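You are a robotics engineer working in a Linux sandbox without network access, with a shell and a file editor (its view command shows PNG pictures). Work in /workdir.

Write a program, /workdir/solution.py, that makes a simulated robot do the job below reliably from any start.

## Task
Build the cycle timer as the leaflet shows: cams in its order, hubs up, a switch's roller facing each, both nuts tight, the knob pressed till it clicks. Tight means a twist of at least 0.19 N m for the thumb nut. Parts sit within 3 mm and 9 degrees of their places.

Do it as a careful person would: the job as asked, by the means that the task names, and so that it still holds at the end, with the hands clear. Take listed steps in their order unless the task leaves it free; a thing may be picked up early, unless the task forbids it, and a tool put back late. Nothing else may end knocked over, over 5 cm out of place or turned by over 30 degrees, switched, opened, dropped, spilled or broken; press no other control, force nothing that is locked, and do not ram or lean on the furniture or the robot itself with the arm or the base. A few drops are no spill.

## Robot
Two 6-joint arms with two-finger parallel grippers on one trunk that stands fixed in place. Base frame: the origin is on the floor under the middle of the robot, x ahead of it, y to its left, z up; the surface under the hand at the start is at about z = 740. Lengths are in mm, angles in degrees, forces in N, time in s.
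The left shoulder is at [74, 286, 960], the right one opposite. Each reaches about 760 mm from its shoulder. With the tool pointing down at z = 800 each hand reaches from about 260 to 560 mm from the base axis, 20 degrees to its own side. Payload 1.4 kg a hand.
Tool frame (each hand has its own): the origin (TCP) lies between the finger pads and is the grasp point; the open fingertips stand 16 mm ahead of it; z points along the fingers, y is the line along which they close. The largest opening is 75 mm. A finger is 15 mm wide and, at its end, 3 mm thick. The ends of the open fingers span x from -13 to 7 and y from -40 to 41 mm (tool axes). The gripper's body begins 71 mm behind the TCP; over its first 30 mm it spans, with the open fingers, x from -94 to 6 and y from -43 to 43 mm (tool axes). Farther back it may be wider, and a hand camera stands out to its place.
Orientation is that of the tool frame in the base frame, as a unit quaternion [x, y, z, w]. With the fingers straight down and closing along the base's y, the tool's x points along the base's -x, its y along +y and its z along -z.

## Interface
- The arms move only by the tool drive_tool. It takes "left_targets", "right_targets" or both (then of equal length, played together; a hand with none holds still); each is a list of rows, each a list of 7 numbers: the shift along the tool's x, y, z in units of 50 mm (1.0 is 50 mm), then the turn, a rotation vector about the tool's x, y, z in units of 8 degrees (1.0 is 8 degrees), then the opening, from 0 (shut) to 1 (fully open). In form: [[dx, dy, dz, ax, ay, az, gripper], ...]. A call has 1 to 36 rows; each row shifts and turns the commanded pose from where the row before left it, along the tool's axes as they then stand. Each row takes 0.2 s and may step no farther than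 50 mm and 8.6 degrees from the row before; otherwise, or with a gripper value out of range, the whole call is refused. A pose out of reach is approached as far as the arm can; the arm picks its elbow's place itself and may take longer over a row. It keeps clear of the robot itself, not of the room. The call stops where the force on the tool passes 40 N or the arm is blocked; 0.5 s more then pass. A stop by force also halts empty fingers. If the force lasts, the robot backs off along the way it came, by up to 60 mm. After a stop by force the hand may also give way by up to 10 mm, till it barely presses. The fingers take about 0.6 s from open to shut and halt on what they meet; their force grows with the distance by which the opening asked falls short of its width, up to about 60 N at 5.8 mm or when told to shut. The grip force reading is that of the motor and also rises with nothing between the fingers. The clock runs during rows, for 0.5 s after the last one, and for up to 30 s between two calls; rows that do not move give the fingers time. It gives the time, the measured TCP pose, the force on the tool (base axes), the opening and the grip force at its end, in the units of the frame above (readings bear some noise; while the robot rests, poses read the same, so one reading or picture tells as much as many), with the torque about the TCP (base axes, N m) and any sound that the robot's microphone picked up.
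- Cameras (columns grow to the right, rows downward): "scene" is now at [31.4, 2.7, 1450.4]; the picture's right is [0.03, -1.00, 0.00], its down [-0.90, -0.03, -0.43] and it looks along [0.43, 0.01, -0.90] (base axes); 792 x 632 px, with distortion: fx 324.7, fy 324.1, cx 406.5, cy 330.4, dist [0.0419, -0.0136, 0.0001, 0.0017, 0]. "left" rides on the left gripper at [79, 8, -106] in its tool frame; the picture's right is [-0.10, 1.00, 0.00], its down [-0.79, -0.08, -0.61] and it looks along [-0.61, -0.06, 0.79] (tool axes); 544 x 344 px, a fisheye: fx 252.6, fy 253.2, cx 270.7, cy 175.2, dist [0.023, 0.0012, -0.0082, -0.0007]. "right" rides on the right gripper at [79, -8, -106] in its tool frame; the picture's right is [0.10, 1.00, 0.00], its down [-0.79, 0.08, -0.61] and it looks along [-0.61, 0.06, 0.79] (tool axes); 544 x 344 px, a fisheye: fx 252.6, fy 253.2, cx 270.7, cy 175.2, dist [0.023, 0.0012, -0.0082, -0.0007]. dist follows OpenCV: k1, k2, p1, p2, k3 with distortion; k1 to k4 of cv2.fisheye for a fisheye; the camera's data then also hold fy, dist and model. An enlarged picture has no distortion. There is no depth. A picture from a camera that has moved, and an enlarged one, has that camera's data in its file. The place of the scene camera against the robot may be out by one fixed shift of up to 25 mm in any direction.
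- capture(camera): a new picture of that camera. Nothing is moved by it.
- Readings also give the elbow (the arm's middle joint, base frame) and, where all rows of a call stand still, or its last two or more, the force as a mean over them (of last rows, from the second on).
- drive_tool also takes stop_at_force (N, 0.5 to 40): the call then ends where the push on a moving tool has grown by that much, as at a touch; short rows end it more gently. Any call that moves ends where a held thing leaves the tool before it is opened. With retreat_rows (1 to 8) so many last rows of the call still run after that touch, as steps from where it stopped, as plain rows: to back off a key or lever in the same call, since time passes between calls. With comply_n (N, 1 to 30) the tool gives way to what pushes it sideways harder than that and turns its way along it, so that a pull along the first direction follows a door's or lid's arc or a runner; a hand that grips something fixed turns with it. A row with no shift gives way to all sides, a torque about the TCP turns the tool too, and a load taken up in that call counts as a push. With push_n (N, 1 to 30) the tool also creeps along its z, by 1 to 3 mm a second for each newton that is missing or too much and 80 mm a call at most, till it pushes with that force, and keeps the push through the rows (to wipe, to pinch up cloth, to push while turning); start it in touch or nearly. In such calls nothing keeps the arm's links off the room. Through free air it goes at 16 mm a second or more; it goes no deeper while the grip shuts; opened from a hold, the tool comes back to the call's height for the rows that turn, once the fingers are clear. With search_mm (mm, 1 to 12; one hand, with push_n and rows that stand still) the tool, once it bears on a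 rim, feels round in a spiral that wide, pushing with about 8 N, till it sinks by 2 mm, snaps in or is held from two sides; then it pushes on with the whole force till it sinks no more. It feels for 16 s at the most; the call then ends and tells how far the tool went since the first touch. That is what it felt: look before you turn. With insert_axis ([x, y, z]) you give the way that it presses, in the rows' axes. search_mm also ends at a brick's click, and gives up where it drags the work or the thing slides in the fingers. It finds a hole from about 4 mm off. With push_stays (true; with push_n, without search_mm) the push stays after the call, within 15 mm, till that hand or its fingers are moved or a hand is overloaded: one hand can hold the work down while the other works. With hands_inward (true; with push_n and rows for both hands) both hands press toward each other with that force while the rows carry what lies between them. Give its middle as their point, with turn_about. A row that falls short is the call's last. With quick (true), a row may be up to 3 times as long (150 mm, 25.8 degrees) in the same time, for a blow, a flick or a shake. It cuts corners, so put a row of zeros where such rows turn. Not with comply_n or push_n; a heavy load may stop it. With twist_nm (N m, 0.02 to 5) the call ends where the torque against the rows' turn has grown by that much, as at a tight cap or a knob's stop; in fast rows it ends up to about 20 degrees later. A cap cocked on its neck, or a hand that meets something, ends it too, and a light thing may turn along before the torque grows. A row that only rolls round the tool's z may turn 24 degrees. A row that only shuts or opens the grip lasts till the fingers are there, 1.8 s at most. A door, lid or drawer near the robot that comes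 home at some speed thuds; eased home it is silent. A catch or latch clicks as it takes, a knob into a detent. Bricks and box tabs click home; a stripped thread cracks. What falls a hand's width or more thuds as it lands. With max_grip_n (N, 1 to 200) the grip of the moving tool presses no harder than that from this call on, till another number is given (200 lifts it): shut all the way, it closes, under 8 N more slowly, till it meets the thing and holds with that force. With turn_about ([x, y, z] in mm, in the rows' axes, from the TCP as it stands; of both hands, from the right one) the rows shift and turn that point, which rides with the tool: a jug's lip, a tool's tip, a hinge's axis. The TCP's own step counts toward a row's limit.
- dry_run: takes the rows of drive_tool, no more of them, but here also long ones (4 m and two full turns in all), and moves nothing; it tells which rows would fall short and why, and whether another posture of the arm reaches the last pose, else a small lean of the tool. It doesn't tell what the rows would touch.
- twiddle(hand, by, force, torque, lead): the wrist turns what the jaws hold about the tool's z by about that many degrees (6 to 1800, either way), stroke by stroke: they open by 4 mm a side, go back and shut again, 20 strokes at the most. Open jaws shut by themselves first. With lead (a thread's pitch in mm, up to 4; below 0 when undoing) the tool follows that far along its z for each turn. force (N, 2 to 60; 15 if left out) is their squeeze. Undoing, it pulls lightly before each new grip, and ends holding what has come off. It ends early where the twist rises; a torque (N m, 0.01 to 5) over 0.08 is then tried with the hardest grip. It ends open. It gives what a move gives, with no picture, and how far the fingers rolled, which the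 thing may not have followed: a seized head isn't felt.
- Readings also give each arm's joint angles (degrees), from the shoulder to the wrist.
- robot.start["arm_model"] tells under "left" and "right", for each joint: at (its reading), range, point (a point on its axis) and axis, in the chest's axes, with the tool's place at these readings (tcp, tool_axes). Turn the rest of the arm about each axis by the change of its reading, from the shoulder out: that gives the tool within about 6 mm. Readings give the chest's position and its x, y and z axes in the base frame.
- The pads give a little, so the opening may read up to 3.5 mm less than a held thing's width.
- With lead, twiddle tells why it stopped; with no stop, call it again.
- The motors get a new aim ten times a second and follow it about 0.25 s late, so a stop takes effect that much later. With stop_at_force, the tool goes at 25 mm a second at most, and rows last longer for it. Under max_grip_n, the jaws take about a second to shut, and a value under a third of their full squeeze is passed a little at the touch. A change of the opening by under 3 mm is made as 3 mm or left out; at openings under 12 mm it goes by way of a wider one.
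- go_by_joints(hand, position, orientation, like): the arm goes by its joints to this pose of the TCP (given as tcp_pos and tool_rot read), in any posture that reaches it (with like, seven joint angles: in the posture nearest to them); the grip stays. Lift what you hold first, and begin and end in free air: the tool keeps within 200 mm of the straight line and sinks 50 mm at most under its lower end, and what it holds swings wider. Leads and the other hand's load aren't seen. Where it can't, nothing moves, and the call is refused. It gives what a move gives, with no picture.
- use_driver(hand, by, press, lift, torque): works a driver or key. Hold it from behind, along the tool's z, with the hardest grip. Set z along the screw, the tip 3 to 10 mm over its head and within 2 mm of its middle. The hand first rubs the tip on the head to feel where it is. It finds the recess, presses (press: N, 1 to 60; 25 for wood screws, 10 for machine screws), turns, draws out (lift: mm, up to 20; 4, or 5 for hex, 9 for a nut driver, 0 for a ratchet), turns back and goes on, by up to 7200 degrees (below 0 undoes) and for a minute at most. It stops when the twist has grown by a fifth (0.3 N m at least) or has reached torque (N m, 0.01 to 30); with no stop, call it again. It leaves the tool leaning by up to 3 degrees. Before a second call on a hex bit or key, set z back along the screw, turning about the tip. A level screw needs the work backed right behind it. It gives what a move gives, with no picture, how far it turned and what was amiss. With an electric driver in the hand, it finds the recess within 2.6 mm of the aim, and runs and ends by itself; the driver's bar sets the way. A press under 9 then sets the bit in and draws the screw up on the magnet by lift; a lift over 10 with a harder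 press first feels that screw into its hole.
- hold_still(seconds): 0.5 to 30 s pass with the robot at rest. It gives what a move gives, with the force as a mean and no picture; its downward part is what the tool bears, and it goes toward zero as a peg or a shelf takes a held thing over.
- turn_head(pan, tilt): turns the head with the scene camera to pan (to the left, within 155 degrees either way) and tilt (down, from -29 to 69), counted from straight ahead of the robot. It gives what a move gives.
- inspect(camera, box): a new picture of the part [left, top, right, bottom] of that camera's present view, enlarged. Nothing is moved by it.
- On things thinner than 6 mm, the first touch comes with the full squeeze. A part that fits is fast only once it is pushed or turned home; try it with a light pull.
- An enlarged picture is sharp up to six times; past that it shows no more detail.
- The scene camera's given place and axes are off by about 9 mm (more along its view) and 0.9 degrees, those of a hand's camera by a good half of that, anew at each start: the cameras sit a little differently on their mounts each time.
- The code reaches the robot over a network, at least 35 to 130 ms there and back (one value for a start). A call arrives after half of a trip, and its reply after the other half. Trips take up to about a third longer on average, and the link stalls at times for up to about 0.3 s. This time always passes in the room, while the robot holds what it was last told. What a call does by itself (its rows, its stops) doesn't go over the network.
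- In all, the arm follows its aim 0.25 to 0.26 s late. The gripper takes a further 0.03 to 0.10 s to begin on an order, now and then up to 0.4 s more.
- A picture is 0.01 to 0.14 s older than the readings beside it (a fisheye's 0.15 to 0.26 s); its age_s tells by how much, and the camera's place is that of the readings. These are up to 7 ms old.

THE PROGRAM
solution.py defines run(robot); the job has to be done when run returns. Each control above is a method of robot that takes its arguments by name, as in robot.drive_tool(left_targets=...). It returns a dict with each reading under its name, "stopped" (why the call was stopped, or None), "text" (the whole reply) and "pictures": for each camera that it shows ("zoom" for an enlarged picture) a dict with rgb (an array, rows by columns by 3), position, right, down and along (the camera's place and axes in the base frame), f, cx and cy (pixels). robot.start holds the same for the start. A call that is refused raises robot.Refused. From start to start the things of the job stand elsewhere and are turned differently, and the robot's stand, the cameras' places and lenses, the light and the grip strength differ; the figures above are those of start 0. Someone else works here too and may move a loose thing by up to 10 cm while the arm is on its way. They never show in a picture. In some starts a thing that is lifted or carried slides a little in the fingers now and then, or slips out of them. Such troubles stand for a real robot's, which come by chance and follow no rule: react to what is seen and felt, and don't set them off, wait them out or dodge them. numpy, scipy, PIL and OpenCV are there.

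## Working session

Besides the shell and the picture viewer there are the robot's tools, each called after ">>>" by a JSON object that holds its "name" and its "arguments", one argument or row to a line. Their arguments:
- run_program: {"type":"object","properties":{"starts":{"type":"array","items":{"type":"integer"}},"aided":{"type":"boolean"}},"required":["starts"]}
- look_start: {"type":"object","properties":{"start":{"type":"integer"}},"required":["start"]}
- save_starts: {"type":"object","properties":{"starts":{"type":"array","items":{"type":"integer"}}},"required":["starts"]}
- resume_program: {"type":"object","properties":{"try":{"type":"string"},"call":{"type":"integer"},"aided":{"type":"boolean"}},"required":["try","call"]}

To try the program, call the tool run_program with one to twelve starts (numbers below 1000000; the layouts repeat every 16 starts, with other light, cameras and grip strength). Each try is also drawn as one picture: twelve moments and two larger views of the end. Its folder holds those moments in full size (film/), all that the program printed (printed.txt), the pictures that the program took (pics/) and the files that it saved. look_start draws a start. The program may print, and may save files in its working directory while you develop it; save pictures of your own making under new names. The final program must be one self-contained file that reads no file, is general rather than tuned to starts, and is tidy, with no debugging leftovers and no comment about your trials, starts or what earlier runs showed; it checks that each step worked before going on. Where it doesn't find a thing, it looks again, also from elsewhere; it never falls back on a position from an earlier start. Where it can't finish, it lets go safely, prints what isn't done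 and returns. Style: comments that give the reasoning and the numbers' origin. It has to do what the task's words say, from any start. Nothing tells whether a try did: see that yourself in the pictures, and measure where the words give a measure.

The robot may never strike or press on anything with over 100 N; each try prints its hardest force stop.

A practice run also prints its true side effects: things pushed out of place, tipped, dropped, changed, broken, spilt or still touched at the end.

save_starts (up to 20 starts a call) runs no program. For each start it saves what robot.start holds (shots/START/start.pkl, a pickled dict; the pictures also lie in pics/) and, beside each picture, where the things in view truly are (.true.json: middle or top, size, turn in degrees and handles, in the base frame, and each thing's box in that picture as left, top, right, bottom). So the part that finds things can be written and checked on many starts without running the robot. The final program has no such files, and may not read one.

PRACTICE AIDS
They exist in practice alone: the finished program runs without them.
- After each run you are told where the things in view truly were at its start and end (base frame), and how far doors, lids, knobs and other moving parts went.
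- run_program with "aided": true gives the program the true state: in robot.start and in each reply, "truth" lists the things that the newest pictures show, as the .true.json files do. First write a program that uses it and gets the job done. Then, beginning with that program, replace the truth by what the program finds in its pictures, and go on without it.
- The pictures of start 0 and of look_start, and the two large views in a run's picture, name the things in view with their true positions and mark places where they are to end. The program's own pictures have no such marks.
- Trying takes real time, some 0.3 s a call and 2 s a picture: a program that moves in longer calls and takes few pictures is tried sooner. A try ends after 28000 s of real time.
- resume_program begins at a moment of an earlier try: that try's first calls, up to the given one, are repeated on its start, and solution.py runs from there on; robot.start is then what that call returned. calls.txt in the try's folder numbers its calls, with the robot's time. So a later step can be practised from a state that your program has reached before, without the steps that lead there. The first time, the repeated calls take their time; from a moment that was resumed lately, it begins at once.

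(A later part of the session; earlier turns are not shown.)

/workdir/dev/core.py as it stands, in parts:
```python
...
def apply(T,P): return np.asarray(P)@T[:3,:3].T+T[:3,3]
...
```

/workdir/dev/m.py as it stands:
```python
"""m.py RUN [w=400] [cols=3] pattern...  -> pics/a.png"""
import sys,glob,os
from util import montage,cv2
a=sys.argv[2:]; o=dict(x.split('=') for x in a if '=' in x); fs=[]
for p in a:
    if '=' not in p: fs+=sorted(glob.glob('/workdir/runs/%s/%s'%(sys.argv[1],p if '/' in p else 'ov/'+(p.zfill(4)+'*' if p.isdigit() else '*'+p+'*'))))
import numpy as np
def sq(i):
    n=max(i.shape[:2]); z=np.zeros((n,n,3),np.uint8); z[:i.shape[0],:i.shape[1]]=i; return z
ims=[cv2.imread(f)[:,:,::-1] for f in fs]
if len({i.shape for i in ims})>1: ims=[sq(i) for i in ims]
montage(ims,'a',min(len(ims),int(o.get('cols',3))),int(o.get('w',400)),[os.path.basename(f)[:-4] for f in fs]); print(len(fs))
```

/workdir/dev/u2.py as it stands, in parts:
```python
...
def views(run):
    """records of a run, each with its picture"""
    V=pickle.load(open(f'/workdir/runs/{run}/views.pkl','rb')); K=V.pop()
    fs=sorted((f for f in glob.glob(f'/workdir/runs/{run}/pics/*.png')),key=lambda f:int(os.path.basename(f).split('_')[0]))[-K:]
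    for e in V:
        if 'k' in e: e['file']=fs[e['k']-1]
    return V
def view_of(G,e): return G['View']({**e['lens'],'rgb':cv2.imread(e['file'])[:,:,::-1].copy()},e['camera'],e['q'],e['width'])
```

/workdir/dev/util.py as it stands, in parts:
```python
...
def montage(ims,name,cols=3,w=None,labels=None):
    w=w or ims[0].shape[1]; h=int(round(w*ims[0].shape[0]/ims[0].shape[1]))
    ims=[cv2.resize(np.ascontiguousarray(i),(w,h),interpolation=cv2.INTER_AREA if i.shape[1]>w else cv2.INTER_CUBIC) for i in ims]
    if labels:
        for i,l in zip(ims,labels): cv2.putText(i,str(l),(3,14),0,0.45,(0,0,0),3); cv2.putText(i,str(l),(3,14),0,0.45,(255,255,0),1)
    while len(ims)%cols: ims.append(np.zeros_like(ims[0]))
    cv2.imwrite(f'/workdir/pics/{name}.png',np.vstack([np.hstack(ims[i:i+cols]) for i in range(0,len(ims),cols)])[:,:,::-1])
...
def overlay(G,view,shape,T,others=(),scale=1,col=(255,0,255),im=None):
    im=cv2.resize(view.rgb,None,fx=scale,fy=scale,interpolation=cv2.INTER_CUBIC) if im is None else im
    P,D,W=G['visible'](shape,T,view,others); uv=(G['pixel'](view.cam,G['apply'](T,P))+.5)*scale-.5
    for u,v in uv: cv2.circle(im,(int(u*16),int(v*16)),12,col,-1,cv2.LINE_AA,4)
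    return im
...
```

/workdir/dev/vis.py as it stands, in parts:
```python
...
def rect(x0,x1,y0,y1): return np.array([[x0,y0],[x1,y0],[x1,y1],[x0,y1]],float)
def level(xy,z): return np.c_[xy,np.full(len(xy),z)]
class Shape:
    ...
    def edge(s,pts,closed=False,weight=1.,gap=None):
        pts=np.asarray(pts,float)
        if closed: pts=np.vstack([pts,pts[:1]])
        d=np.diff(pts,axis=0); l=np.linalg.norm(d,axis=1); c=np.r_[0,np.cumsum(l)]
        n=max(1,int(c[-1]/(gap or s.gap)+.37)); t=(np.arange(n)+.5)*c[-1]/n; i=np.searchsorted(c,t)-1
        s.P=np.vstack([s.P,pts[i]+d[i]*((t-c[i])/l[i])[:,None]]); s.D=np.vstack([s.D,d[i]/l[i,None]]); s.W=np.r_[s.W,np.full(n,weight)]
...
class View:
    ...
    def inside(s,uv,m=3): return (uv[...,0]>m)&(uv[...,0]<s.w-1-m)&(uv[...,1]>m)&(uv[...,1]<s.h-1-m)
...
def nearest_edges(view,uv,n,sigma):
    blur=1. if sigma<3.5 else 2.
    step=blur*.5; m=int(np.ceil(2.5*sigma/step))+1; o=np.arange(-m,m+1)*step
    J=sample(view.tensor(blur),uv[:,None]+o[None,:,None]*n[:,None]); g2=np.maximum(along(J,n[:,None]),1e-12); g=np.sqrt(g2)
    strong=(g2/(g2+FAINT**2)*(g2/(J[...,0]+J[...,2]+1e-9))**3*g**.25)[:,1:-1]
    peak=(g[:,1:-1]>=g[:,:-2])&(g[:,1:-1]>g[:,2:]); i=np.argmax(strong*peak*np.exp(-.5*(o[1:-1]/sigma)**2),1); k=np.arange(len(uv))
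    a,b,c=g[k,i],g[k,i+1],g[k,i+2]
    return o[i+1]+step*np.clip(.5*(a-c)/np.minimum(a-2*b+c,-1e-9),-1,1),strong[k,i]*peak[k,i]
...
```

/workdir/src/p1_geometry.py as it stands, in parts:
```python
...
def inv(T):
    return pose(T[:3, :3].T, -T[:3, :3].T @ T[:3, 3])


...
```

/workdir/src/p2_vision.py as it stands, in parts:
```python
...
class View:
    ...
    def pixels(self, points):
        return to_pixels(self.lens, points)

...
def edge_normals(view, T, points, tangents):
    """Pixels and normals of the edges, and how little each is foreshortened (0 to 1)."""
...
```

```bash
cd /workdir && python3 dev/m.py 020_start4 cols=3 w=544 0037_load 0057_load 0122_load 0122_meas 0124_load 0124_meas
```

```text
6
```

View /workdir/pics/a.png

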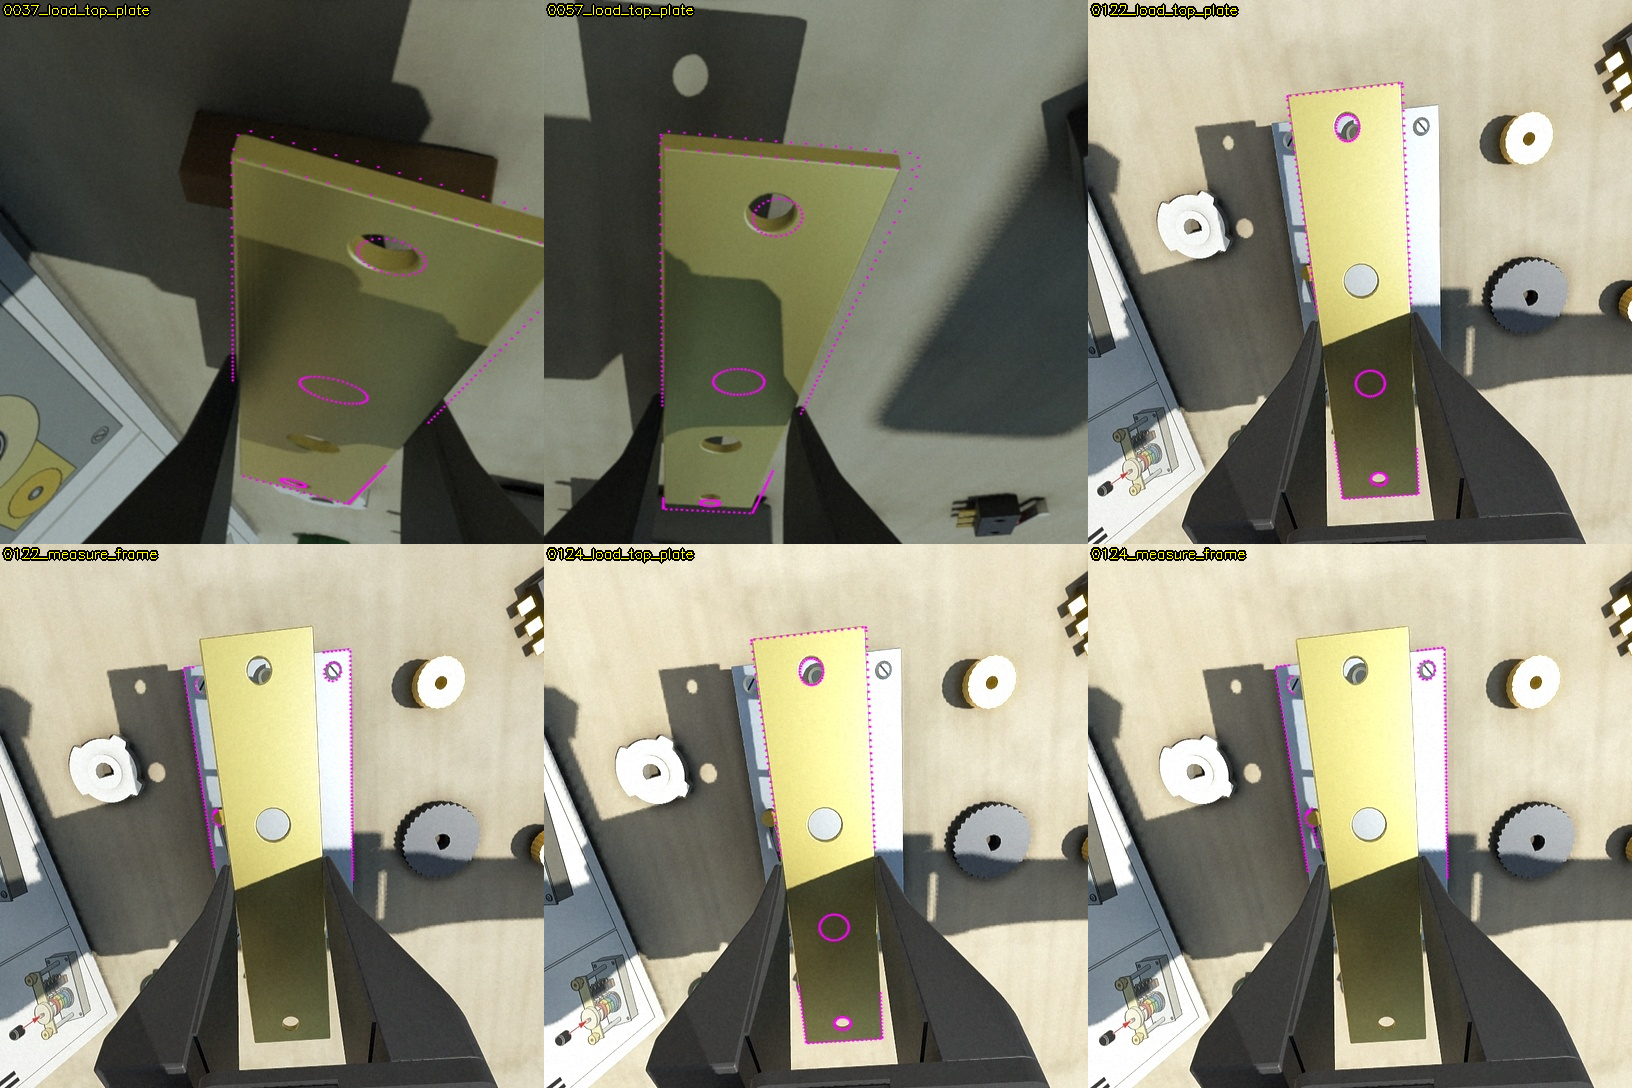

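```bash
cd /workdir && awk '$1>=246 && $1<=420' runs/020_start0/dbg.txt | grep -E "plan|CONTACT|WIGGLED|TROUBLE" | sed -E 's/ +/ /g' | cut -c1-150 | head -40; for s in 9 12; do grep -E "(CONTACT|WIGGLED) (thumb|knob|top)" runs/020_start$s/dbg.txt | sed -E 's/ +/ /g'; done; python3 dev/m.py 020_start0 cols=3 w=544 0164_load 0194_load 0194_meas 0196_load 0196_meas 0198_load
```

```text
 250 394.9 CONTACT thumb nut [-0.59 0.61 11.91 0.67 0.13 -0.32] depth -1.2 cam [-76.8 -36.63]
 252 400.8 WIGGLED thumb nut [-0.47 0.29 11.43 0.19 0.82 -0.85] depth -0.7
 259 409.4 CONTACT thumb nut [-0.5 0.08 11.38 0.01 -0.22 0.15] depth -0.7 cam [-76.81 -35.85]
 261 415.4 WIGGLED thumb nut [-1.61 0.95 10.93 -0.25 0.41 0.96] depth -0.2
 270 426.6 CONTACT thumb nut [-0.19 -0.01 11.72 0.08 -0.1 0.11] depth -1.0 cam [-75.74 -35.89]
 272 432.6 WIGGLED thumb nut [-0.63 -0.41 11.06 0.32 0.23 -1.22] depth -0.4
 272 432.6 TROUBLE the thumb nut did not go on
 281 449.5 plan thumb nut left cost 3.6 30 (0, 0) [522.06 105.77] None
 298 470.7 CONTACT thumb nut [-0.52 -0.11 5.95 -0.23 0.73 -0.58] depth 4.7 cam [-76.2 -33.64]
 395 687.7 plan thumb nut right cost 19.0 45 (30, 0) [579.86 -12.73] None
 418 724.6 CONTACT thumb nut [-0.36 -0.05 6.17 -0.14 0.44 0.27] depth 4.5 cam [-83.33 -89.08]
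 75 125.6 CONTACT top plate [-0.44 -0.51 14.31 -0.79 0.31 -0.03] depth 9.8 cam [-77.05 8.36]
 141 213.8 CONTACT knob [-1.36 -0.45 5.76 -0.84 0.74 0.21] depth 7.3 cam [-84.08 7.24]
 182 265.5 CONTACT thumb nut [3.14 0.38 6.36 0.01 1.14 1.32] depth 4.3 cam [-81.91 5.61]
 313 526.7 CONTACT thumb nut [-0.14 0.97 6.41 0.3 0.16 -0.14] depth 4.3 cam [ 8.98 83.74]
 81 135.0 CONTACT top plate [-0.36 0.11 16.14 -0.19 1.06 -0.38] depth 8.0 cam [-99.9 3.59]
 137 209.0 CONTACT knob [1.13 1.01 8.18 0.12 0.37 0.01] depth 4.9 cam [-82.8 4.49]
 178 262.4 CONTACT thumb nut [-0.73 0.18 5.88 0.69 -0.02 0.03] depth 4.8 cam [-65.81 2.94]
 342 556.9 CONTACT thumb nut [ 1.91 -0.46 10.27 -0.11 0.48 0.14] depth 0.4 cam [ 20.9 -84.29]
 344 562.9 WIGGLED thumb nut [ 3.83 -2.54 10.04 -0.24 -0.66 0.21] depth 0.7
 353 573.9 CONTACT thumb nut [ 3.85 -3.17 9.67 -0. 0.08 -0.05] depth 1.0 cam [ 21.71 -87.05]
 355 579.9 WIGGLED thumb nut [ 2.92 -1.64 9.64 -0.9 -0.75 -0.16] depth 1.1
 368 596.4 CONTACT thumb nut [ 5.09 -3.42 11.01 0.31 0.26 0.05] depth -0.3 cam [ 23.24 -87.45]
 370 602.3 WIGGLED thumb nut [ 0.27 1.97 10.24 -0.79 -0.93 -0.01] depth 0.5
 385 621.7 CONTACT thumb nut [ 5.49 -4.22 9.79 0.09 -0.05 0.18] depth 0.9 cam [ 23.02 -87.37]
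 387 627.7 WIGGLED thumb nut [ 0.21 -0.1 4.85 -0.88 -0.03 -0.15] depth 5.8
6
```

View /workdir/pics/a.png

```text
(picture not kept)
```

```bash
cd /workdir && cat src/p2_vision.py; cat dev/u3.py
```

```text
# ---------------------------------------------------------------------------- pictures

FAINT = .06     # a step in brightness, as a share of the brightness, that is still an edge


def to_pixels(lens, points):
    """Projects points given in the camera's axes, by OpenCV's lens models."""
    x, y, z = np.moveaxis(np.asarray(points, float), -1, 0)
    k = lens.get('dist')
    if lens.get('model') == 'fisheye':
        r = np.maximum(np.hypot(x, y), 1e-9)
        t = np.arctan2(r, z)
        s = t * (1 + k[0] * t ** 2 + k[1] * t ** 4 + k[2] * t ** 6 + k[3] * t ** 8) / r
        a, b = x * s, y * s
    else:
        z = np.maximum(z, 1e-3)
        a, b = x / z, y / z
        if lens.get('model'):
            r2 = np.minimum(a * a + b * b, 3.)
            s = 1 + k[0] * r2 + k[1] * r2 ** 2 + k[4] * r2 ** 3
            a, b = (a * s + 2 * k[2] * a * b + k[3] * (r2 + 2 * a * a),
                    b * s + k[2] * (r2 + 2 * b * b) + 2 * k[3] * a * b)
    return np.stack([lens['cx'] + lens['f'] * a, lens['cy'] + lens.get('fy', lens['f']) * b], -1)


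def sample(image, uv):
    uv = uv.astype(np.float32)
    return cv2.remap(image, uv[..., 0], uv[..., 1], cv2.INTER_LINEAR)


def edge_tensor(rgb, blur):
    """Colour gradients as (xx, xy, yy), relative to the light so that shade counts alike."""
    image = cv2.GaussianBlur(rgb.astype(np.float32), (0, 0), blur)
    light = cv2.GaussianBlur(image.max(2), (0, 0), 3 * blur) + 40
    gx, gy = cv2.Sobel(image, cv2.CV_32F, 1, 0), cv2.Sobel(image, cv2.CV_32F, 0, 1)
    gain = (float(np.hypot(blur, 1.)) * 2.5 / 8 / light) ** 2   # a sharp step reads its height
    return np.stack([(gx * gx).sum(2), (gx * gy).sum(2), (gy * gy).sum(2)], 2) * gain[..., None]


def edge_field(rgb, valid, spread=1.):
    """Edges as unit vectors of twice their angle: clutter then averages out."""
    J = edge_tensor(rgb, 1.)
    strength = J[..., 0] + J[..., 2] + (1.5 * FAINT) ** 2
    field = np.stack([J[..., 0] - J[..., 2], 2 * J[..., 1]], 2) * (valid / strength)[..., None]
    return cv2.GaussianBlur(field.astype(np.float32), (0, 0), spread)


class View:
    """A picture, with the camera that took it and the readings of that moment."""

    def __init__(self, picture, camera, q=None, width=None):
        self.lens, self.rgb, self.f = picture, picture['rgb'], picture['f']
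        self.camera, self.q, self.width = camera, q, width
        axes = np.stack([picture['right'], picture['down'], picture['along']], 1)
        self.given_pose = pose(nearest_rotation(axes), picture['position'])
        self.tensors = {}

    def pixels(self, points):
        return to_pixels(self.lens, points)

    def inside(self, uv, margin=3):
        size = np.array(self.rgb.shape[1::-1])
        return ((uv > margin) & (uv < size - 1 - margin)).all(-1)

    def colours(self, points):
        uv = self.pixels(points)
        return sample(self.rgb, uv[None])[0][self.inside(uv, 0)].astype(float)

    def from_above(self, T, z, half, scale):
        """The plane at height z over T, as a square map with scale pixels to the mm."""
        steps = np.arange(-int(half * scale), int(half * scale) + 1) / scale
        x, y = np.meshgrid(steps, steps)
        uv = self.pixels(apply(T, np.stack([x, y, np.full_like(x, z)], -1)))
        shrink = self.f / norm(T[:3, 3]) / scale
        rgb = cv2.GaussianBlur(self.rgb, (0, 0), .4 * shrink) if shrink > 1.3 else self.rgb
        return sample(rgb, uv), self.inside(uv, 3 + 2 * shrink)

    def nearest_edges(self, uv, normal, sigma):
        """Along each normal, the offset and strength of the likeliest edge."""
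        blur = 1. if sigma < 3.5 else 2.
        if blur not in self.tensors:
            self.tensors[blur] = edge_tensor(self.rgb, blur)
        step = blur / 2
        count = int(np.ceil(2.5 * sigma / step)) + 1
        offsets = np.arange(-count, count + 1) * step
        J = sample(self.tensors[blur], uv[:, None] + offsets[:, None] * normal[:, None])
        nx, ny = normal[:, :1], normal[:, 1:]
        power = np.maximum(J[..., 0] * nx * nx + 2 * J[..., 1] * nx * ny + J[..., 2] * ny * ny, 1e-12)
        g = np.sqrt(power)
        aligned = (power / (J[..., 0] + J[..., 2] + 1e-9)) ** 3
        merit = (power / (power + FAINT ** 2) * aligned * g ** .25)[:, 1:-1]
        merit = merit * ((g[:, 1:-1] >= g[:, :-2]) & (g[:, 1:-1] > g[:, 2:]))
        best = np.argmax(merit * np.exp(-.5 * (offsets[1:-1] / sigma) ** 2), 1)
        row = np.arange(len(uv))
        a, b, c = g[row, best], g[row, best + 1], g[row, best + 2]
        summit = np.clip(.5 * (a - c) / np.minimum(a - 2 * b + c, -1e-9), -1, 1)
        return offsets[best + 1] + step * summit, merit[row, best]


# ---------------------------------------------------------------------------- edge models

def arc(radius, start=0., end=360., count=None, at=(0., 0.)):
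    angles = rad(np.linspace(start, end, count or max(3, round((end - start) / 8)),
                             endpoint=end - start < 360))
    return radius * np.stack([np.cos(angles), np.sin(angles)], 1) + at


def rect(x0, x1, y0, y1):
    return np.array([[x0, y0], [x1, y0], [x1, y1], [x0, y1]], float)


def level(xy, z):
    return np.c_[xy, np.full(len(xy), z)]


class Shape:
    """The edges that a thing shows, as weighted points, and the convex lumps that hide."""

    def __init__(self, top, gap=1.2):
        self.top, self.gap = top, gap       # top: the height of the face that shows best
        self.points, self.tangents, self.weights = np.zeros((0, 3)), np.zeros((0, 3)), np.zeros(0)
        self.lumps, self.limbs = [], []

    def edge(self, corners, closed=False, weight=1., gap=None):
        corners = np.asarray(corners, float)
        if closed:
            corners = np.vstack([corners, corners[:1]])
        legs = np.diff(corners, axis=0)
        lengths = norm(legs, axis=1)
        run = np.r_[0, np.cumsum(lengths)]
        count = max(1, round(run[-1] / (gap or self.gap)))
        at = (np.arange(count) + .5) * run[-1] / count
        leg = np.searchsorted(run, at) - 1
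        tangents = legs[leg] / lengths[leg, None]
        self.points = np.vstack([self.points, corners[leg] + tangents * (at - run[leg])[:, None]])
        self.tangents = np.vstack([self.tangents, tangents])
        self.weights = np.r_[self.weights, np.full(count, weight)]

    def circle(self, radius, z, at=(0., 0.), weight=1., gap=None):
        self.edge(level(arc(radius, at=at), z), True, weight, gap or min(self.gap, radius / 2))

    def lump(self, corners):
        planes = np.unique(ConvexHull(corners).equations.round(5), axis=0).astype(np.float32)
        centre = np.mean(corners, axis=0)
        self.lumps.append((planes, centre, norm(corners - centre, axis=1).max()))

    def prism(self, xy, z0, z1):
        self.lump(np.vstack([level(xy, z0), level(xy, z1)]))

    def block(self, xy, z0, z1, foot=.6):
        self.edge(level(xy, z1), True)
        if foot:
            self.edge(level(xy, z0), True, foot)
            for corner in xy:
                self.edge([[*corner, z0], [*corner, z1]], weight=foot)
        self.prism(xy, z0, z1)

    def limb(self, radius, z0, z1, at=(0., 0.), start=0., end=360.):
        """The outline of a round side, whose place depends on where the eye is."""
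        count = max(1, round((z1 - z0) / self.gap))
        self.limbs.append((at, radius, z0 + (np.arange(count) + .5) * (z1 - z0) / count, start, end))

    def rod(self, radius, z0, z1, at=(0., 0.), top=1., foot=.5):
        for z, weight in ((z1, top), (z0, foot)):
            if weight:
                self.circle(radius, z, at, weight)
        self.limb(radius, z0, z1, at)
        self.prism(arc(radius, count=24 if radius > 8 else 10, at=at), z0, z1)

    def hides(self, points, eye, grow=-.12):
        """Which of the points have a lump between them and the eye."""
        hidden = np.zeros(len(points), bool)
        rays = eye - points
        rays /= norm(rays, axis=1)[:, None]
        for planes, centre, radius in self.lumps:
            aside = centre - points
            miss = (aside ** 2).sum(1) - np.maximum((aside * rays).sum(1), 0) ** 2
            near = np.flatnonzero((miss < (radius + 2 * abs(grow)) ** 2) & ~hidden)
            a = points[near].astype(np.float32) @ planes[:, :3].T + (planes[:, 3] - grow)
            b = (planes[:, :3] @ eye + planes[:, 3] - grow).astype(np.float32)
            t = a / (a - b + 1e-9)
            enter = np.where(a > 0, np.where(b < 0, t, 2), 0).max(1)
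            hidden[near] = enter < np.where((a <= 0) & (b > 0), t, 1).min(1)
        return hidden

    def seen_from(self, eye, thin=1):
        """Points, tangents and weights of the edges that the shape itself leaves in view."""
        points, tangents, weights = [self.points], [self.tangents], [self.weights]
        for at, radius, z, start, end in self.limbs:
            dx, dy = eye[:2] - at
            if np.hypot(dx, dy) < 1.5 * radius:
                continue
            for side in (1, -1):
                angle = np.arctan2(dy, dx) + side * np.arccos(radius / np.hypot(dx, dy))
                if (deg(angle) - start) % 360 <= end - start:
                    xy = radius * np.array([np.cos(angle), np.sin(angle)]) + at
                    points.append(np.c_[np.tile(xy, (len(z), 1)), z])
                    tangents.append(np.tile([0, 0, 1.], (len(z), 1)))
                    weights.append(np.ones(len(z)))
        edges = [np.concatenate(a)[::thin] for a in (points, tangents, weights)]
        shown = ~self.hides(edges[0], eye)
        return [a[shown] for a in edges]

    def stencil(self, eye, yaw, scale):
        """The edge field of the turned shape in a map of the plane of its top."""
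        points, tangents, weights = self.seen_from(rz(-yaw) @ eye)
        points, tangents = points @ rz(yaw).T, tangents @ rz(yaw).T

        def drop(p):
            return (eye + (p - eye) * ((self.top - eye[2]) / (p[:, 2:] - eye[2])))[:, :2]
        xy = drop(points)
        along = (drop(points + .1 * tangents) - xy) / .1
        weights = weights * np.minimum(norm(along, axis=1), 1)
        angle = 2 * np.arctan2(along[:, 0], -along[:, 1])
        half = int(np.ceil(abs(xy).max() * scale))
        column, row = (np.round(xy * scale).astype(int) + half).T
        stencil = np.zeros((2 * half + 1, 2 * half + 1, 2), np.float32)
        np.add.at(stencil, (row, column),
                  np.stack([np.cos(angle), np.sin(angle)], 1) * (weights / weights.sum())[:, None])
        return stencil


def visible_edges(shape, T, view, screens=()):
    """The edges of the shape at T (in the camera's axes) that the picture should show.
    A screen is (shape, pose, margin) of something that may stand in front."""
    edges = shape.seen_from(inv(T)[:3, 3])
    placed = apply(T, edges[0])
    shown = (placed[:, 2] > 10) & view.inside(view.pixels(placed))
    for screen, at, margin in screens:
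        back = inv(at)
        shown[shown] = ~screen.hides(apply(back, placed[shown]), back[:3, 3], margin)
    return [a[shown] for a in edges]


def edge_normals(view, T, points, tangents):
    """Pixels and normals of the edges, and how little each is foreshortened (0 to 1)."""
    placed = apply(T, points)
    uv = view.pixels(placed)
    along = view.pixels(placed + .1 * tangents @ T[:3, :3].T) - uv
    length = norm(along, axis=1) + 1e-9
    normal = np.stack([along[:, 1], -along[:, 0]], 1) / length[:, None]
    return uv, normal, np.clip(length * placed[:, 2] / view.f / .1, 0, 1)


def fit_shape(shape, T, view, screens=(), leeway=(10, 10, 10, 3, 3, 10), reach=2.):
    """Pulls the shape from T onto the edges within reach (mm). The leeway is how far it is
    likely to be from T, in its own axes. The score is the share of its edges found."""
    prior, start = np.diag(1 / np.square(leeway)), T
    sigma, sigmas = reach * view.f / norm(T[:3, 3]) / 2, [1.2, 1., 1.]
    while sigma > 1.2:
        sigmas.insert(-3, sigma)
        sigma *= .7
    for turn, sigma in enumerate(sigmas):
        if turn % 3 == 0:
            points, tangents, weights = visible_edges(shape, T, view, screens)
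        if len(points) < 20:
            return SimpleNamespace(T=start, score=0., count=0, info=np.zeros((6, 6)))
        uv, normal, facing = edge_normals(view, T, points, tangents)
        offset, strength = view.nearest_edges(uv, normal, sigma)
        J = np.stack([((view.pixels(apply(T @ twist(d), points)) - uv) * normal).sum(1) / .01
                      for d in .01 * np.eye(6)], 1)
        home, step = untwist(inv(T) @ start), np.zeros(6)
        for _ in range(5):      # reweighted, so that stray edges lose their say
            w = weights * facing * strength / (1 + ((offset - J @ step) / (.6 * sigma)) ** 2) ** 2
            w /= 4 * sigma ** 2
            info = J.T @ (J * w[:, None])
            step = np.linalg.solve(info + prior, J.T @ (w * offset) + prior @ home)
        T = T @ twist(step)
    found = np.minimum(strength / .5, 1) * np.exp(-.5 * ((offset - J @ step) / .9) ** 2)
    return SimpleNamespace(T=T, info=info, count=len(points),
                           score=np.average(found, weights=weights * facing + 1e-9))


def best_places(shape, T, view, radius, yaws, scale=1.5, count=3, apart=4.):
    """Tries the shape at all shifts up to radius and all the yaws from T; gives the best
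    few as (score, pose), no two of them nearer than apart and turned alike."""
    eye = inv(T)[:3, 3]
    stencils = [shape.stencil(eye, yaw, scale) for yaw in yaws]
    reach, rim = int(radius * scale), max(map(len, stencils)) // 2
    field = edge_field(*view.from_above(T, shape.top, (reach + rim + .5) / scale, scale))
    peaks = []
    for yaw, stencil in zip(yaws, stencils):
        cut = slice(rim - len(stencil) // 2, len(field) - rim + len(stencil) // 2)
        scores = cv2.matchTemplate(field[cut, cut], stencil, cv2.TM_CCORR)
        for _ in range(count if apart > 10 else 1):
            _, score, _, spot = cv2.minMaxLoc(scores)
            peaks.append((score, (spot[0] - reach) / scale, (spot[1] - reach) / scale, yaw))
            cv2.circle(scores, spot, int(apart * scale), -1, -1)
    kept = []
    for score, x, y, yaw in sorted(peaks, reverse=True):
        if len(kept) < count and all(np.hypot(x - k[1], y - k[2]) > apart or
                                     (apart <= 10 and abs(wrap(yaw - k[3])) > 15) for k in kept):
            kept.append((score, x, y, yaw))
    return [(score, T @ pose(rz(yaw), (x, y, 0))) for score, x, y, yaw in kept]


import sys,pickle,numpy as np,types
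from u2 import *
G=lib(); L=types.SimpleNamespace(**G)
def world_of(ck):
    st=pickle.load(open('/workdir/runs/'+ck,'rb')); w=L.World(); things=[w.leaflet]+w.things
    vars(w).update(st['w'])
    for t,d in zip(things,st['things']): vars(t).update(d)
    return w
```

```bash
cd /workdir && cat dev/u2.py; grep -E "fit measure frame" runs/020_start0/dbg.txt | head -4 | cut -c1-100; grep -E "fit measure frame" runs/020_start9/dbg.txt | head -3 | cut -c1-100; awk '$1>=330 && $1<=390' runs/020_start12/dbg.txt | grep -E "plan|miss|CONTACT|stroke" | sed -E 's/ +/ /g' | cut -c1-130 | head -30
```

```text
from util import load,pic,montage,pickle,np,cv2,glob,os
import time,sys
def lib(*names):
    ns={}; fs=sorted(glob.glob('/workdir/src/p*.py'))
    for f in fs:
        if not names or os.path.basename(f)[:2] in names: exec(compile(open(f).read(),f,'exec'),ns)
    np.set_printoptions(precision=2,suppress=True,linewidth=170)
    return {k:v for k,v in ns.items() if not k.startswith('__')}
def overlay(G,view,shape,T,screens=(),im=None,col=(255,0,255),scale=1):
    im=cv2.resize(view.rgb,None,fx=scale,fy=scale,interpolation=cv2.INTER_CUBIC) if im is None else im
    P=G['visible_edges'](shape,T,view,screens)[0]; uv=(view.pixels(G['apply'](T,P))+.5)*scale-.5
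    for u,v in uv: cv2.circle(im,(int(u*16),int(v*16)),10,col,-1,cv2.LINE_AA,4)
    return im
SURVEYS=[('007' if s<24 else '008')+'_start%d'%s for s in range(16,32)]
NAME={'timer frame':'frame','cycle dial':'dial','switch spacer':'spacer','micro switch':'switch'}
def views(run):
    """records of a run, each with its picture"""
    V=pickle.load(open(f'/workdir/runs/{run}/views.pkl','rb')); K=V.pop()
    fs=sorted((f for f in glob.glob(f'/workdir/runs/{run}/pics/*.png')),key=lambda f:int(os.path.basename(f).split('_')[0]))[-K:]
    for e in V:
        if 'k' in e: e['file']=fs[e['k']-1]
    return V
def view_of(G,e): return G['View']({**e['lens'],'rgb':cv2.imread(e['file'])[:,:,::-1].copy()},e['camera'],e['q'],e['width'])
  16   37.2 fit measure frame score 0.74 n 808 misfit 0.00 spread [26.45 26.76 24.06  4.08  2.88  4.
  19   42.3 fit measure frame score 0.68 n 678 misfit 0.00 spread [4.07 2.8  3.42 1.07 0.57 0.48]
  45   87.1 fit measure frame score 0.84 n 870 misfit 0.00 spread [27.67 24.59 22.31  2.69  4.01  4.
  48   92.4 fit measure frame score 0.78 n 830 misfit 0.00 spread [2.55 2.74 2.17 0.49 0.51 0.44]
  16   36.8 fit measure frame score 0.81 n 832 misfit 0.00 spread [27.52 28.17 29.52  3.42  3.66  4.
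  19   41.2 fit measure frame score 0.80 n 810 misfit 0.00 spread [2.65 2.4  2.67 0.48 0.5  0.45]
  45   82.7 fit measure frame score 0.73 n 752 misfit 0.00 spread [22.18 26.79 17.48  3.85  2.74  4.
 330 541.6 miss 5.44 [-3.68 4.01 9.17 -0.13 0.09 0.17] height 4.5
 332 544.3 miss 3.38 [ 1.73 -2.9 9.16 0.11 -0.13 -0.14] height 4.8
 334 547.0 miss 4.53 [-3.22 3.2 9.15 0.11 0.24 -0.04] height 7.9
 336 549.7 miss 5.74 [ 3.81 -4.3 9.15 0.02 0.05 0.05] height 8.5
 338 552.5 miss 5.99 [-4.11 4.36 9.15 -0.06 0.07 0.07] height 7.2
 340 555.2 miss 0.74 [0.2 0.71 9.15 0.07 0.37 0.17] height 6.2
 341 556.9 stroke 2.27 [ 0.07 1.14 -0.37 0.45 -0.06 -0.03] aim 1.66 [-3.0, 1.3, 2.2]
 342 556.9 CONTACT thumb nut [ 1.91 -0.46 10.27 -0.11 0.48 0.14] depth 0.4 cam [ 20.9 -84.29]
 347 566.8 miss 3.77 [-3.54 1.32 9.15 -0.11 0.34 -0.14] height 7.5
 349 569.5 miss 1.81 [ 0.21 1.8 9.14 0.26 -0.31 0.14] height 6.6
 351 572.2 miss 0.98 [-0.66 0.73 9.14 0.11 0.24 -0.14] height 7.3
 352 573.9 stroke 2.42 [-0.04 1.21 -0.18 0.18 -0.06 -0.04] aim 1.91 [-1.5, 0.1, 4.4]
 353 573.9 CONTACT thumb nut [ 3.85 -3.17 9.67 -0. 0.08 -0.05] depth 1.0 cam [ 21.71 -87.05]
 358 583.8 miss 4.44 [-2.69 3.53 9.14 0.26 0.06 -0.16] height 6.4
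 360 586.5 miss 1.15 [-1.02 0.52 9.14 0.28 -0.12 -0.05] height 6.4
 362 589.2 miss 5.61 [ 3.96 -3.97 9.15 0.05 -0.07 -0.05] height 4.7
 364 591.9 miss 4.18 [-3.72 1.92 9.14 -0.06 0.27 -0.11] height 7.4
 366 594.7 miss 0.52 [-0.32 0.41 9.14 0.24 -0.21 0.19] height 6.6
 367 596.4 stroke 2.33 [-0.03 1.29 -0.5 0.34 0.02 0.12] aim 1.69 [-4.5, 0.5, 2.9]
 368 596.4 CONTACT thumb nut [ 5.09 -3.42 11.01 0.31 0.26 0.05] depth -0.3 cam [ 23.24 -87.45]
 373 606.3 miss 4.67 [ 2.99 -3.58 9.14 0.07 -0.42 -0.11] height 5.2
 375 609.0 miss 5.80 [-3.98 4.22 9.13 0.13 0.12 0.19] height 7.8
 377 611.8 miss 6.90 [ 5.62 -4.01 9.14 0.38 0.13 0.08] height 7.9
 379 614.5 miss 6.49 [-3.59 5.4 9.13 -0.08 -0.19 0.06] height 6.9
 381 617.2 miss 2.33 [-2.32 0.2 9.14 -0.17 0.42 -0.08] height 6.6
 383 620.0 miss 7.47 [ 4.61 -5.88 9.13 0.1 0.32 0.2 ] height 7.6
 384 621.7 stroke 2.46 [ 0.01 1.03 0.06 -0.2 -0.06 0.02] aim 2.07 [-1.4, 1.1, 3.1]
 385 621.7 CONTACT thumb nut [ 5.49 -4.22 9.79 0.09 -0.05 0.18] depth 0.9 cam [ 23.02 -87.37]
```

```bash
cd /workdir/dev && cat > t35.py <<'E'
from u3 import *
ims=[]
for run,n in (('020_start0',16),('020_start0',48),('020_start9',19),('020_start12',338)):
    e=[e for e in views(run) if e['n']==n and 'frame' in e['name']][0]; v=view_of(G,e); T=e['T']
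    s=L.Shape(0.,4.); s.edge(L.level(L.rect(-82,82,-42,42),-30),True); s.edge(L.level(L.rect(-82,82,-42,42),0),True)
    im=overlay(G,v,s,T,scale=2)
    uv=v.pixels(L.apply(T,s.points))*2; c=(uv.min(0)+uv.max(0))/2; h=int((uv.max(0)-uv.min(0)).max()/2+25)
    ims.append(cv2.resize(cv2.getRectSubPix(im,(2*h,2*h),tuple(map(float,c))),(700,700)))
montage(ims,'a',2,700)
E
python3 t35.py
```

```text
(no output)
```

View /workdir/pics/a.png

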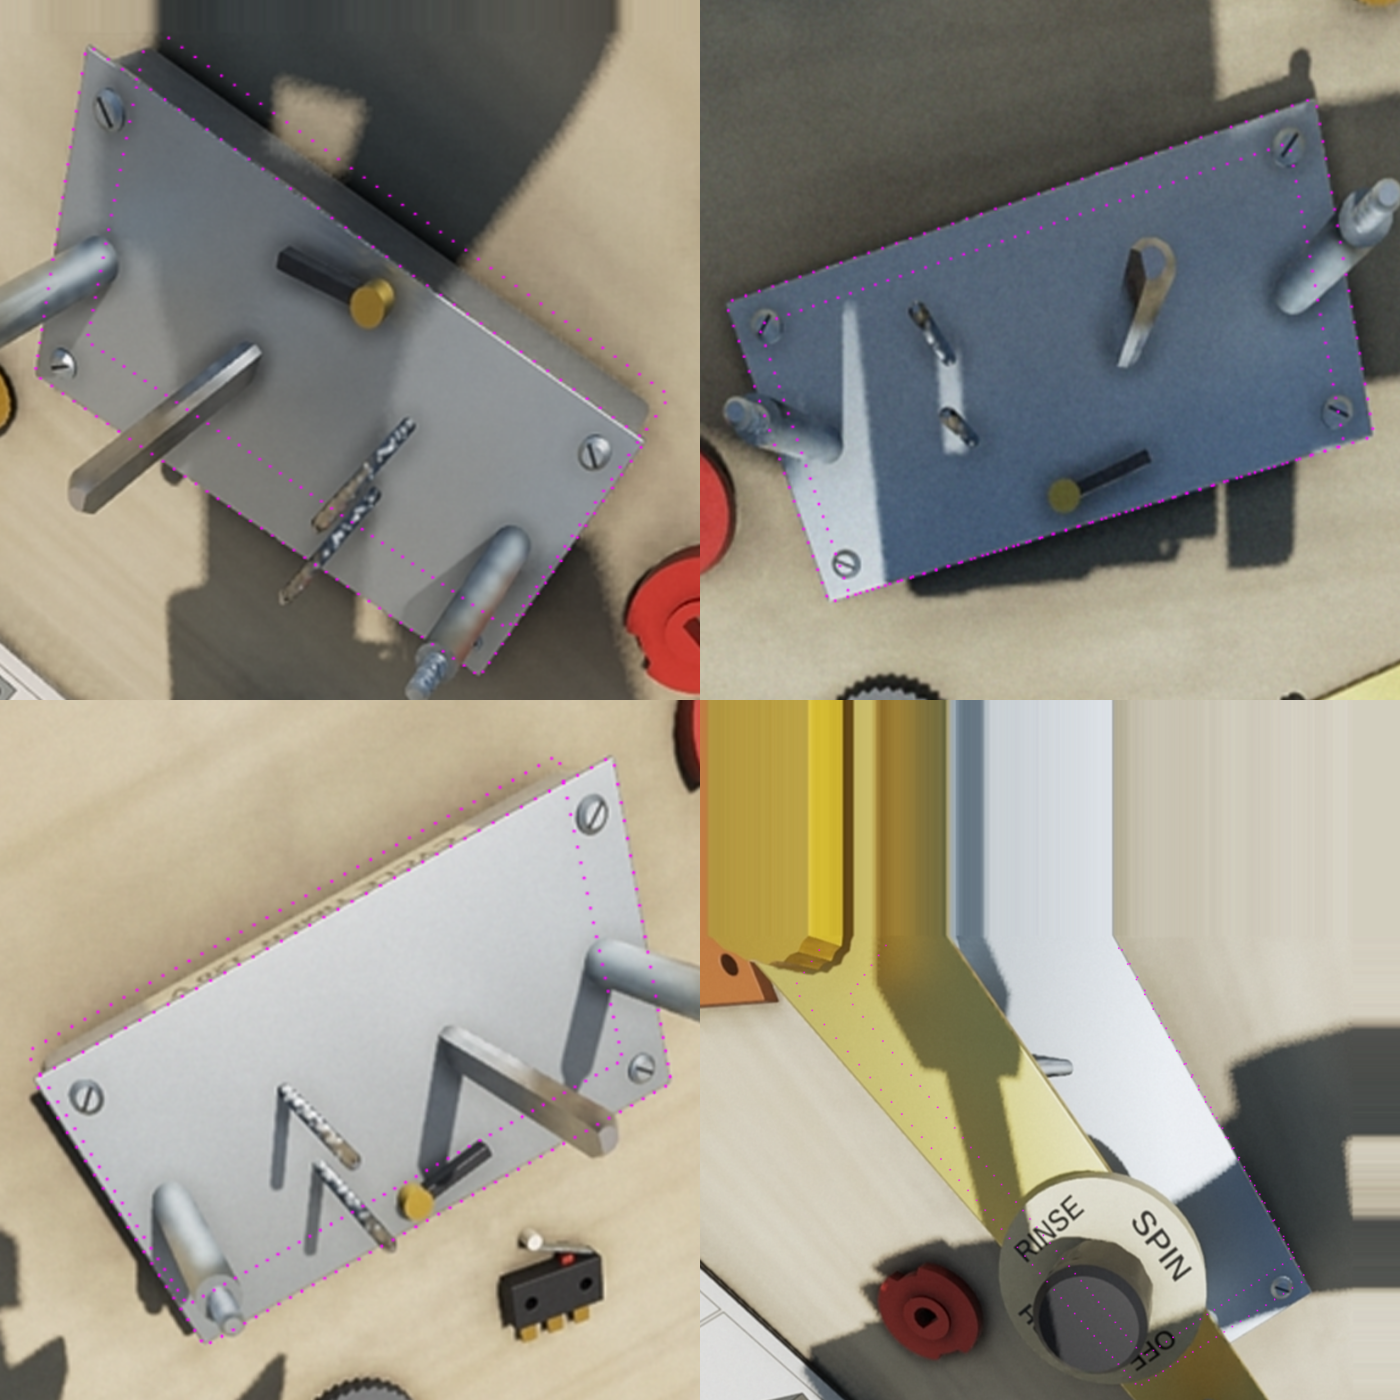

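```bash
cd /workdir/dev && cat > t36.py <<'E'
from u3 import *
res={'x':[], 'y':[], 'lid':[]}
ins=np.arange(0,8.1,.5)
for run in ('020_start0','020_start9','020_start12','020_start4'):
    es=[e for e in views(run) if e['name']=='measure frame' and e['score']>.66 and e['n']<135]
    for e in es:
        v=view_of(G,e); T=e['T']; eye=L.inv(T)[:3,3]
        for ax,half,other in ((0,82,30),(1,42,70)):
            if abs(eye[ax])>half+50:
                r=[]
                for i in ins:
                    s=L.Shape(0.,2.); a=np.zeros((2,3)); a[:,ax]=np.sign(eye[ax])*(half-i); a[:,1-ax]=(-other,other); a[:,2]=-30; s.edge(a)
                    uv,nm,f=L.edge_normals(v,T,s.points,s.tangents); ok=v.inside(uv)
                    if ok.sum()<10: break
                    o,st=v.nearest_edges(uv[ok],nm[ok],1.); r.append(np.mean(np.minimum(st/.5,1)*np.exp(-.5*(o/.9)**2)))
                else: print(run,e['n'],'xy'[ax],eye.round(),ins[np.argmax(r)],'%.2f'%max(r))
E
python3 t36.py
```

```text
020_start0 16 y [ 67. 158. 282.] 4.5 0.62
020_start0 19 y [-45.  98. 277.] 6.0 0.91
020_start0 45 x [147.  57. 310.] 6.5 0.85
020_start9 16 x [ 190. -114.  252.] 4.0 0.88
020_start9 16 y [ 190. -114.  252.] 3.5 0.95
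020_start9 19 y [  59. -101.  276.] 3.0 0.98
020_start9 45 y [ -30. -166.  304.] 4.5 0.84
020_start12 16 y [ 129. -160.  244.] 4.5 0.93
020_start12 45 y [ -80. -144.  300.] 4.0 0.81
020_start4 85 y [  39. -189.  283.] 5.0 0.86
```

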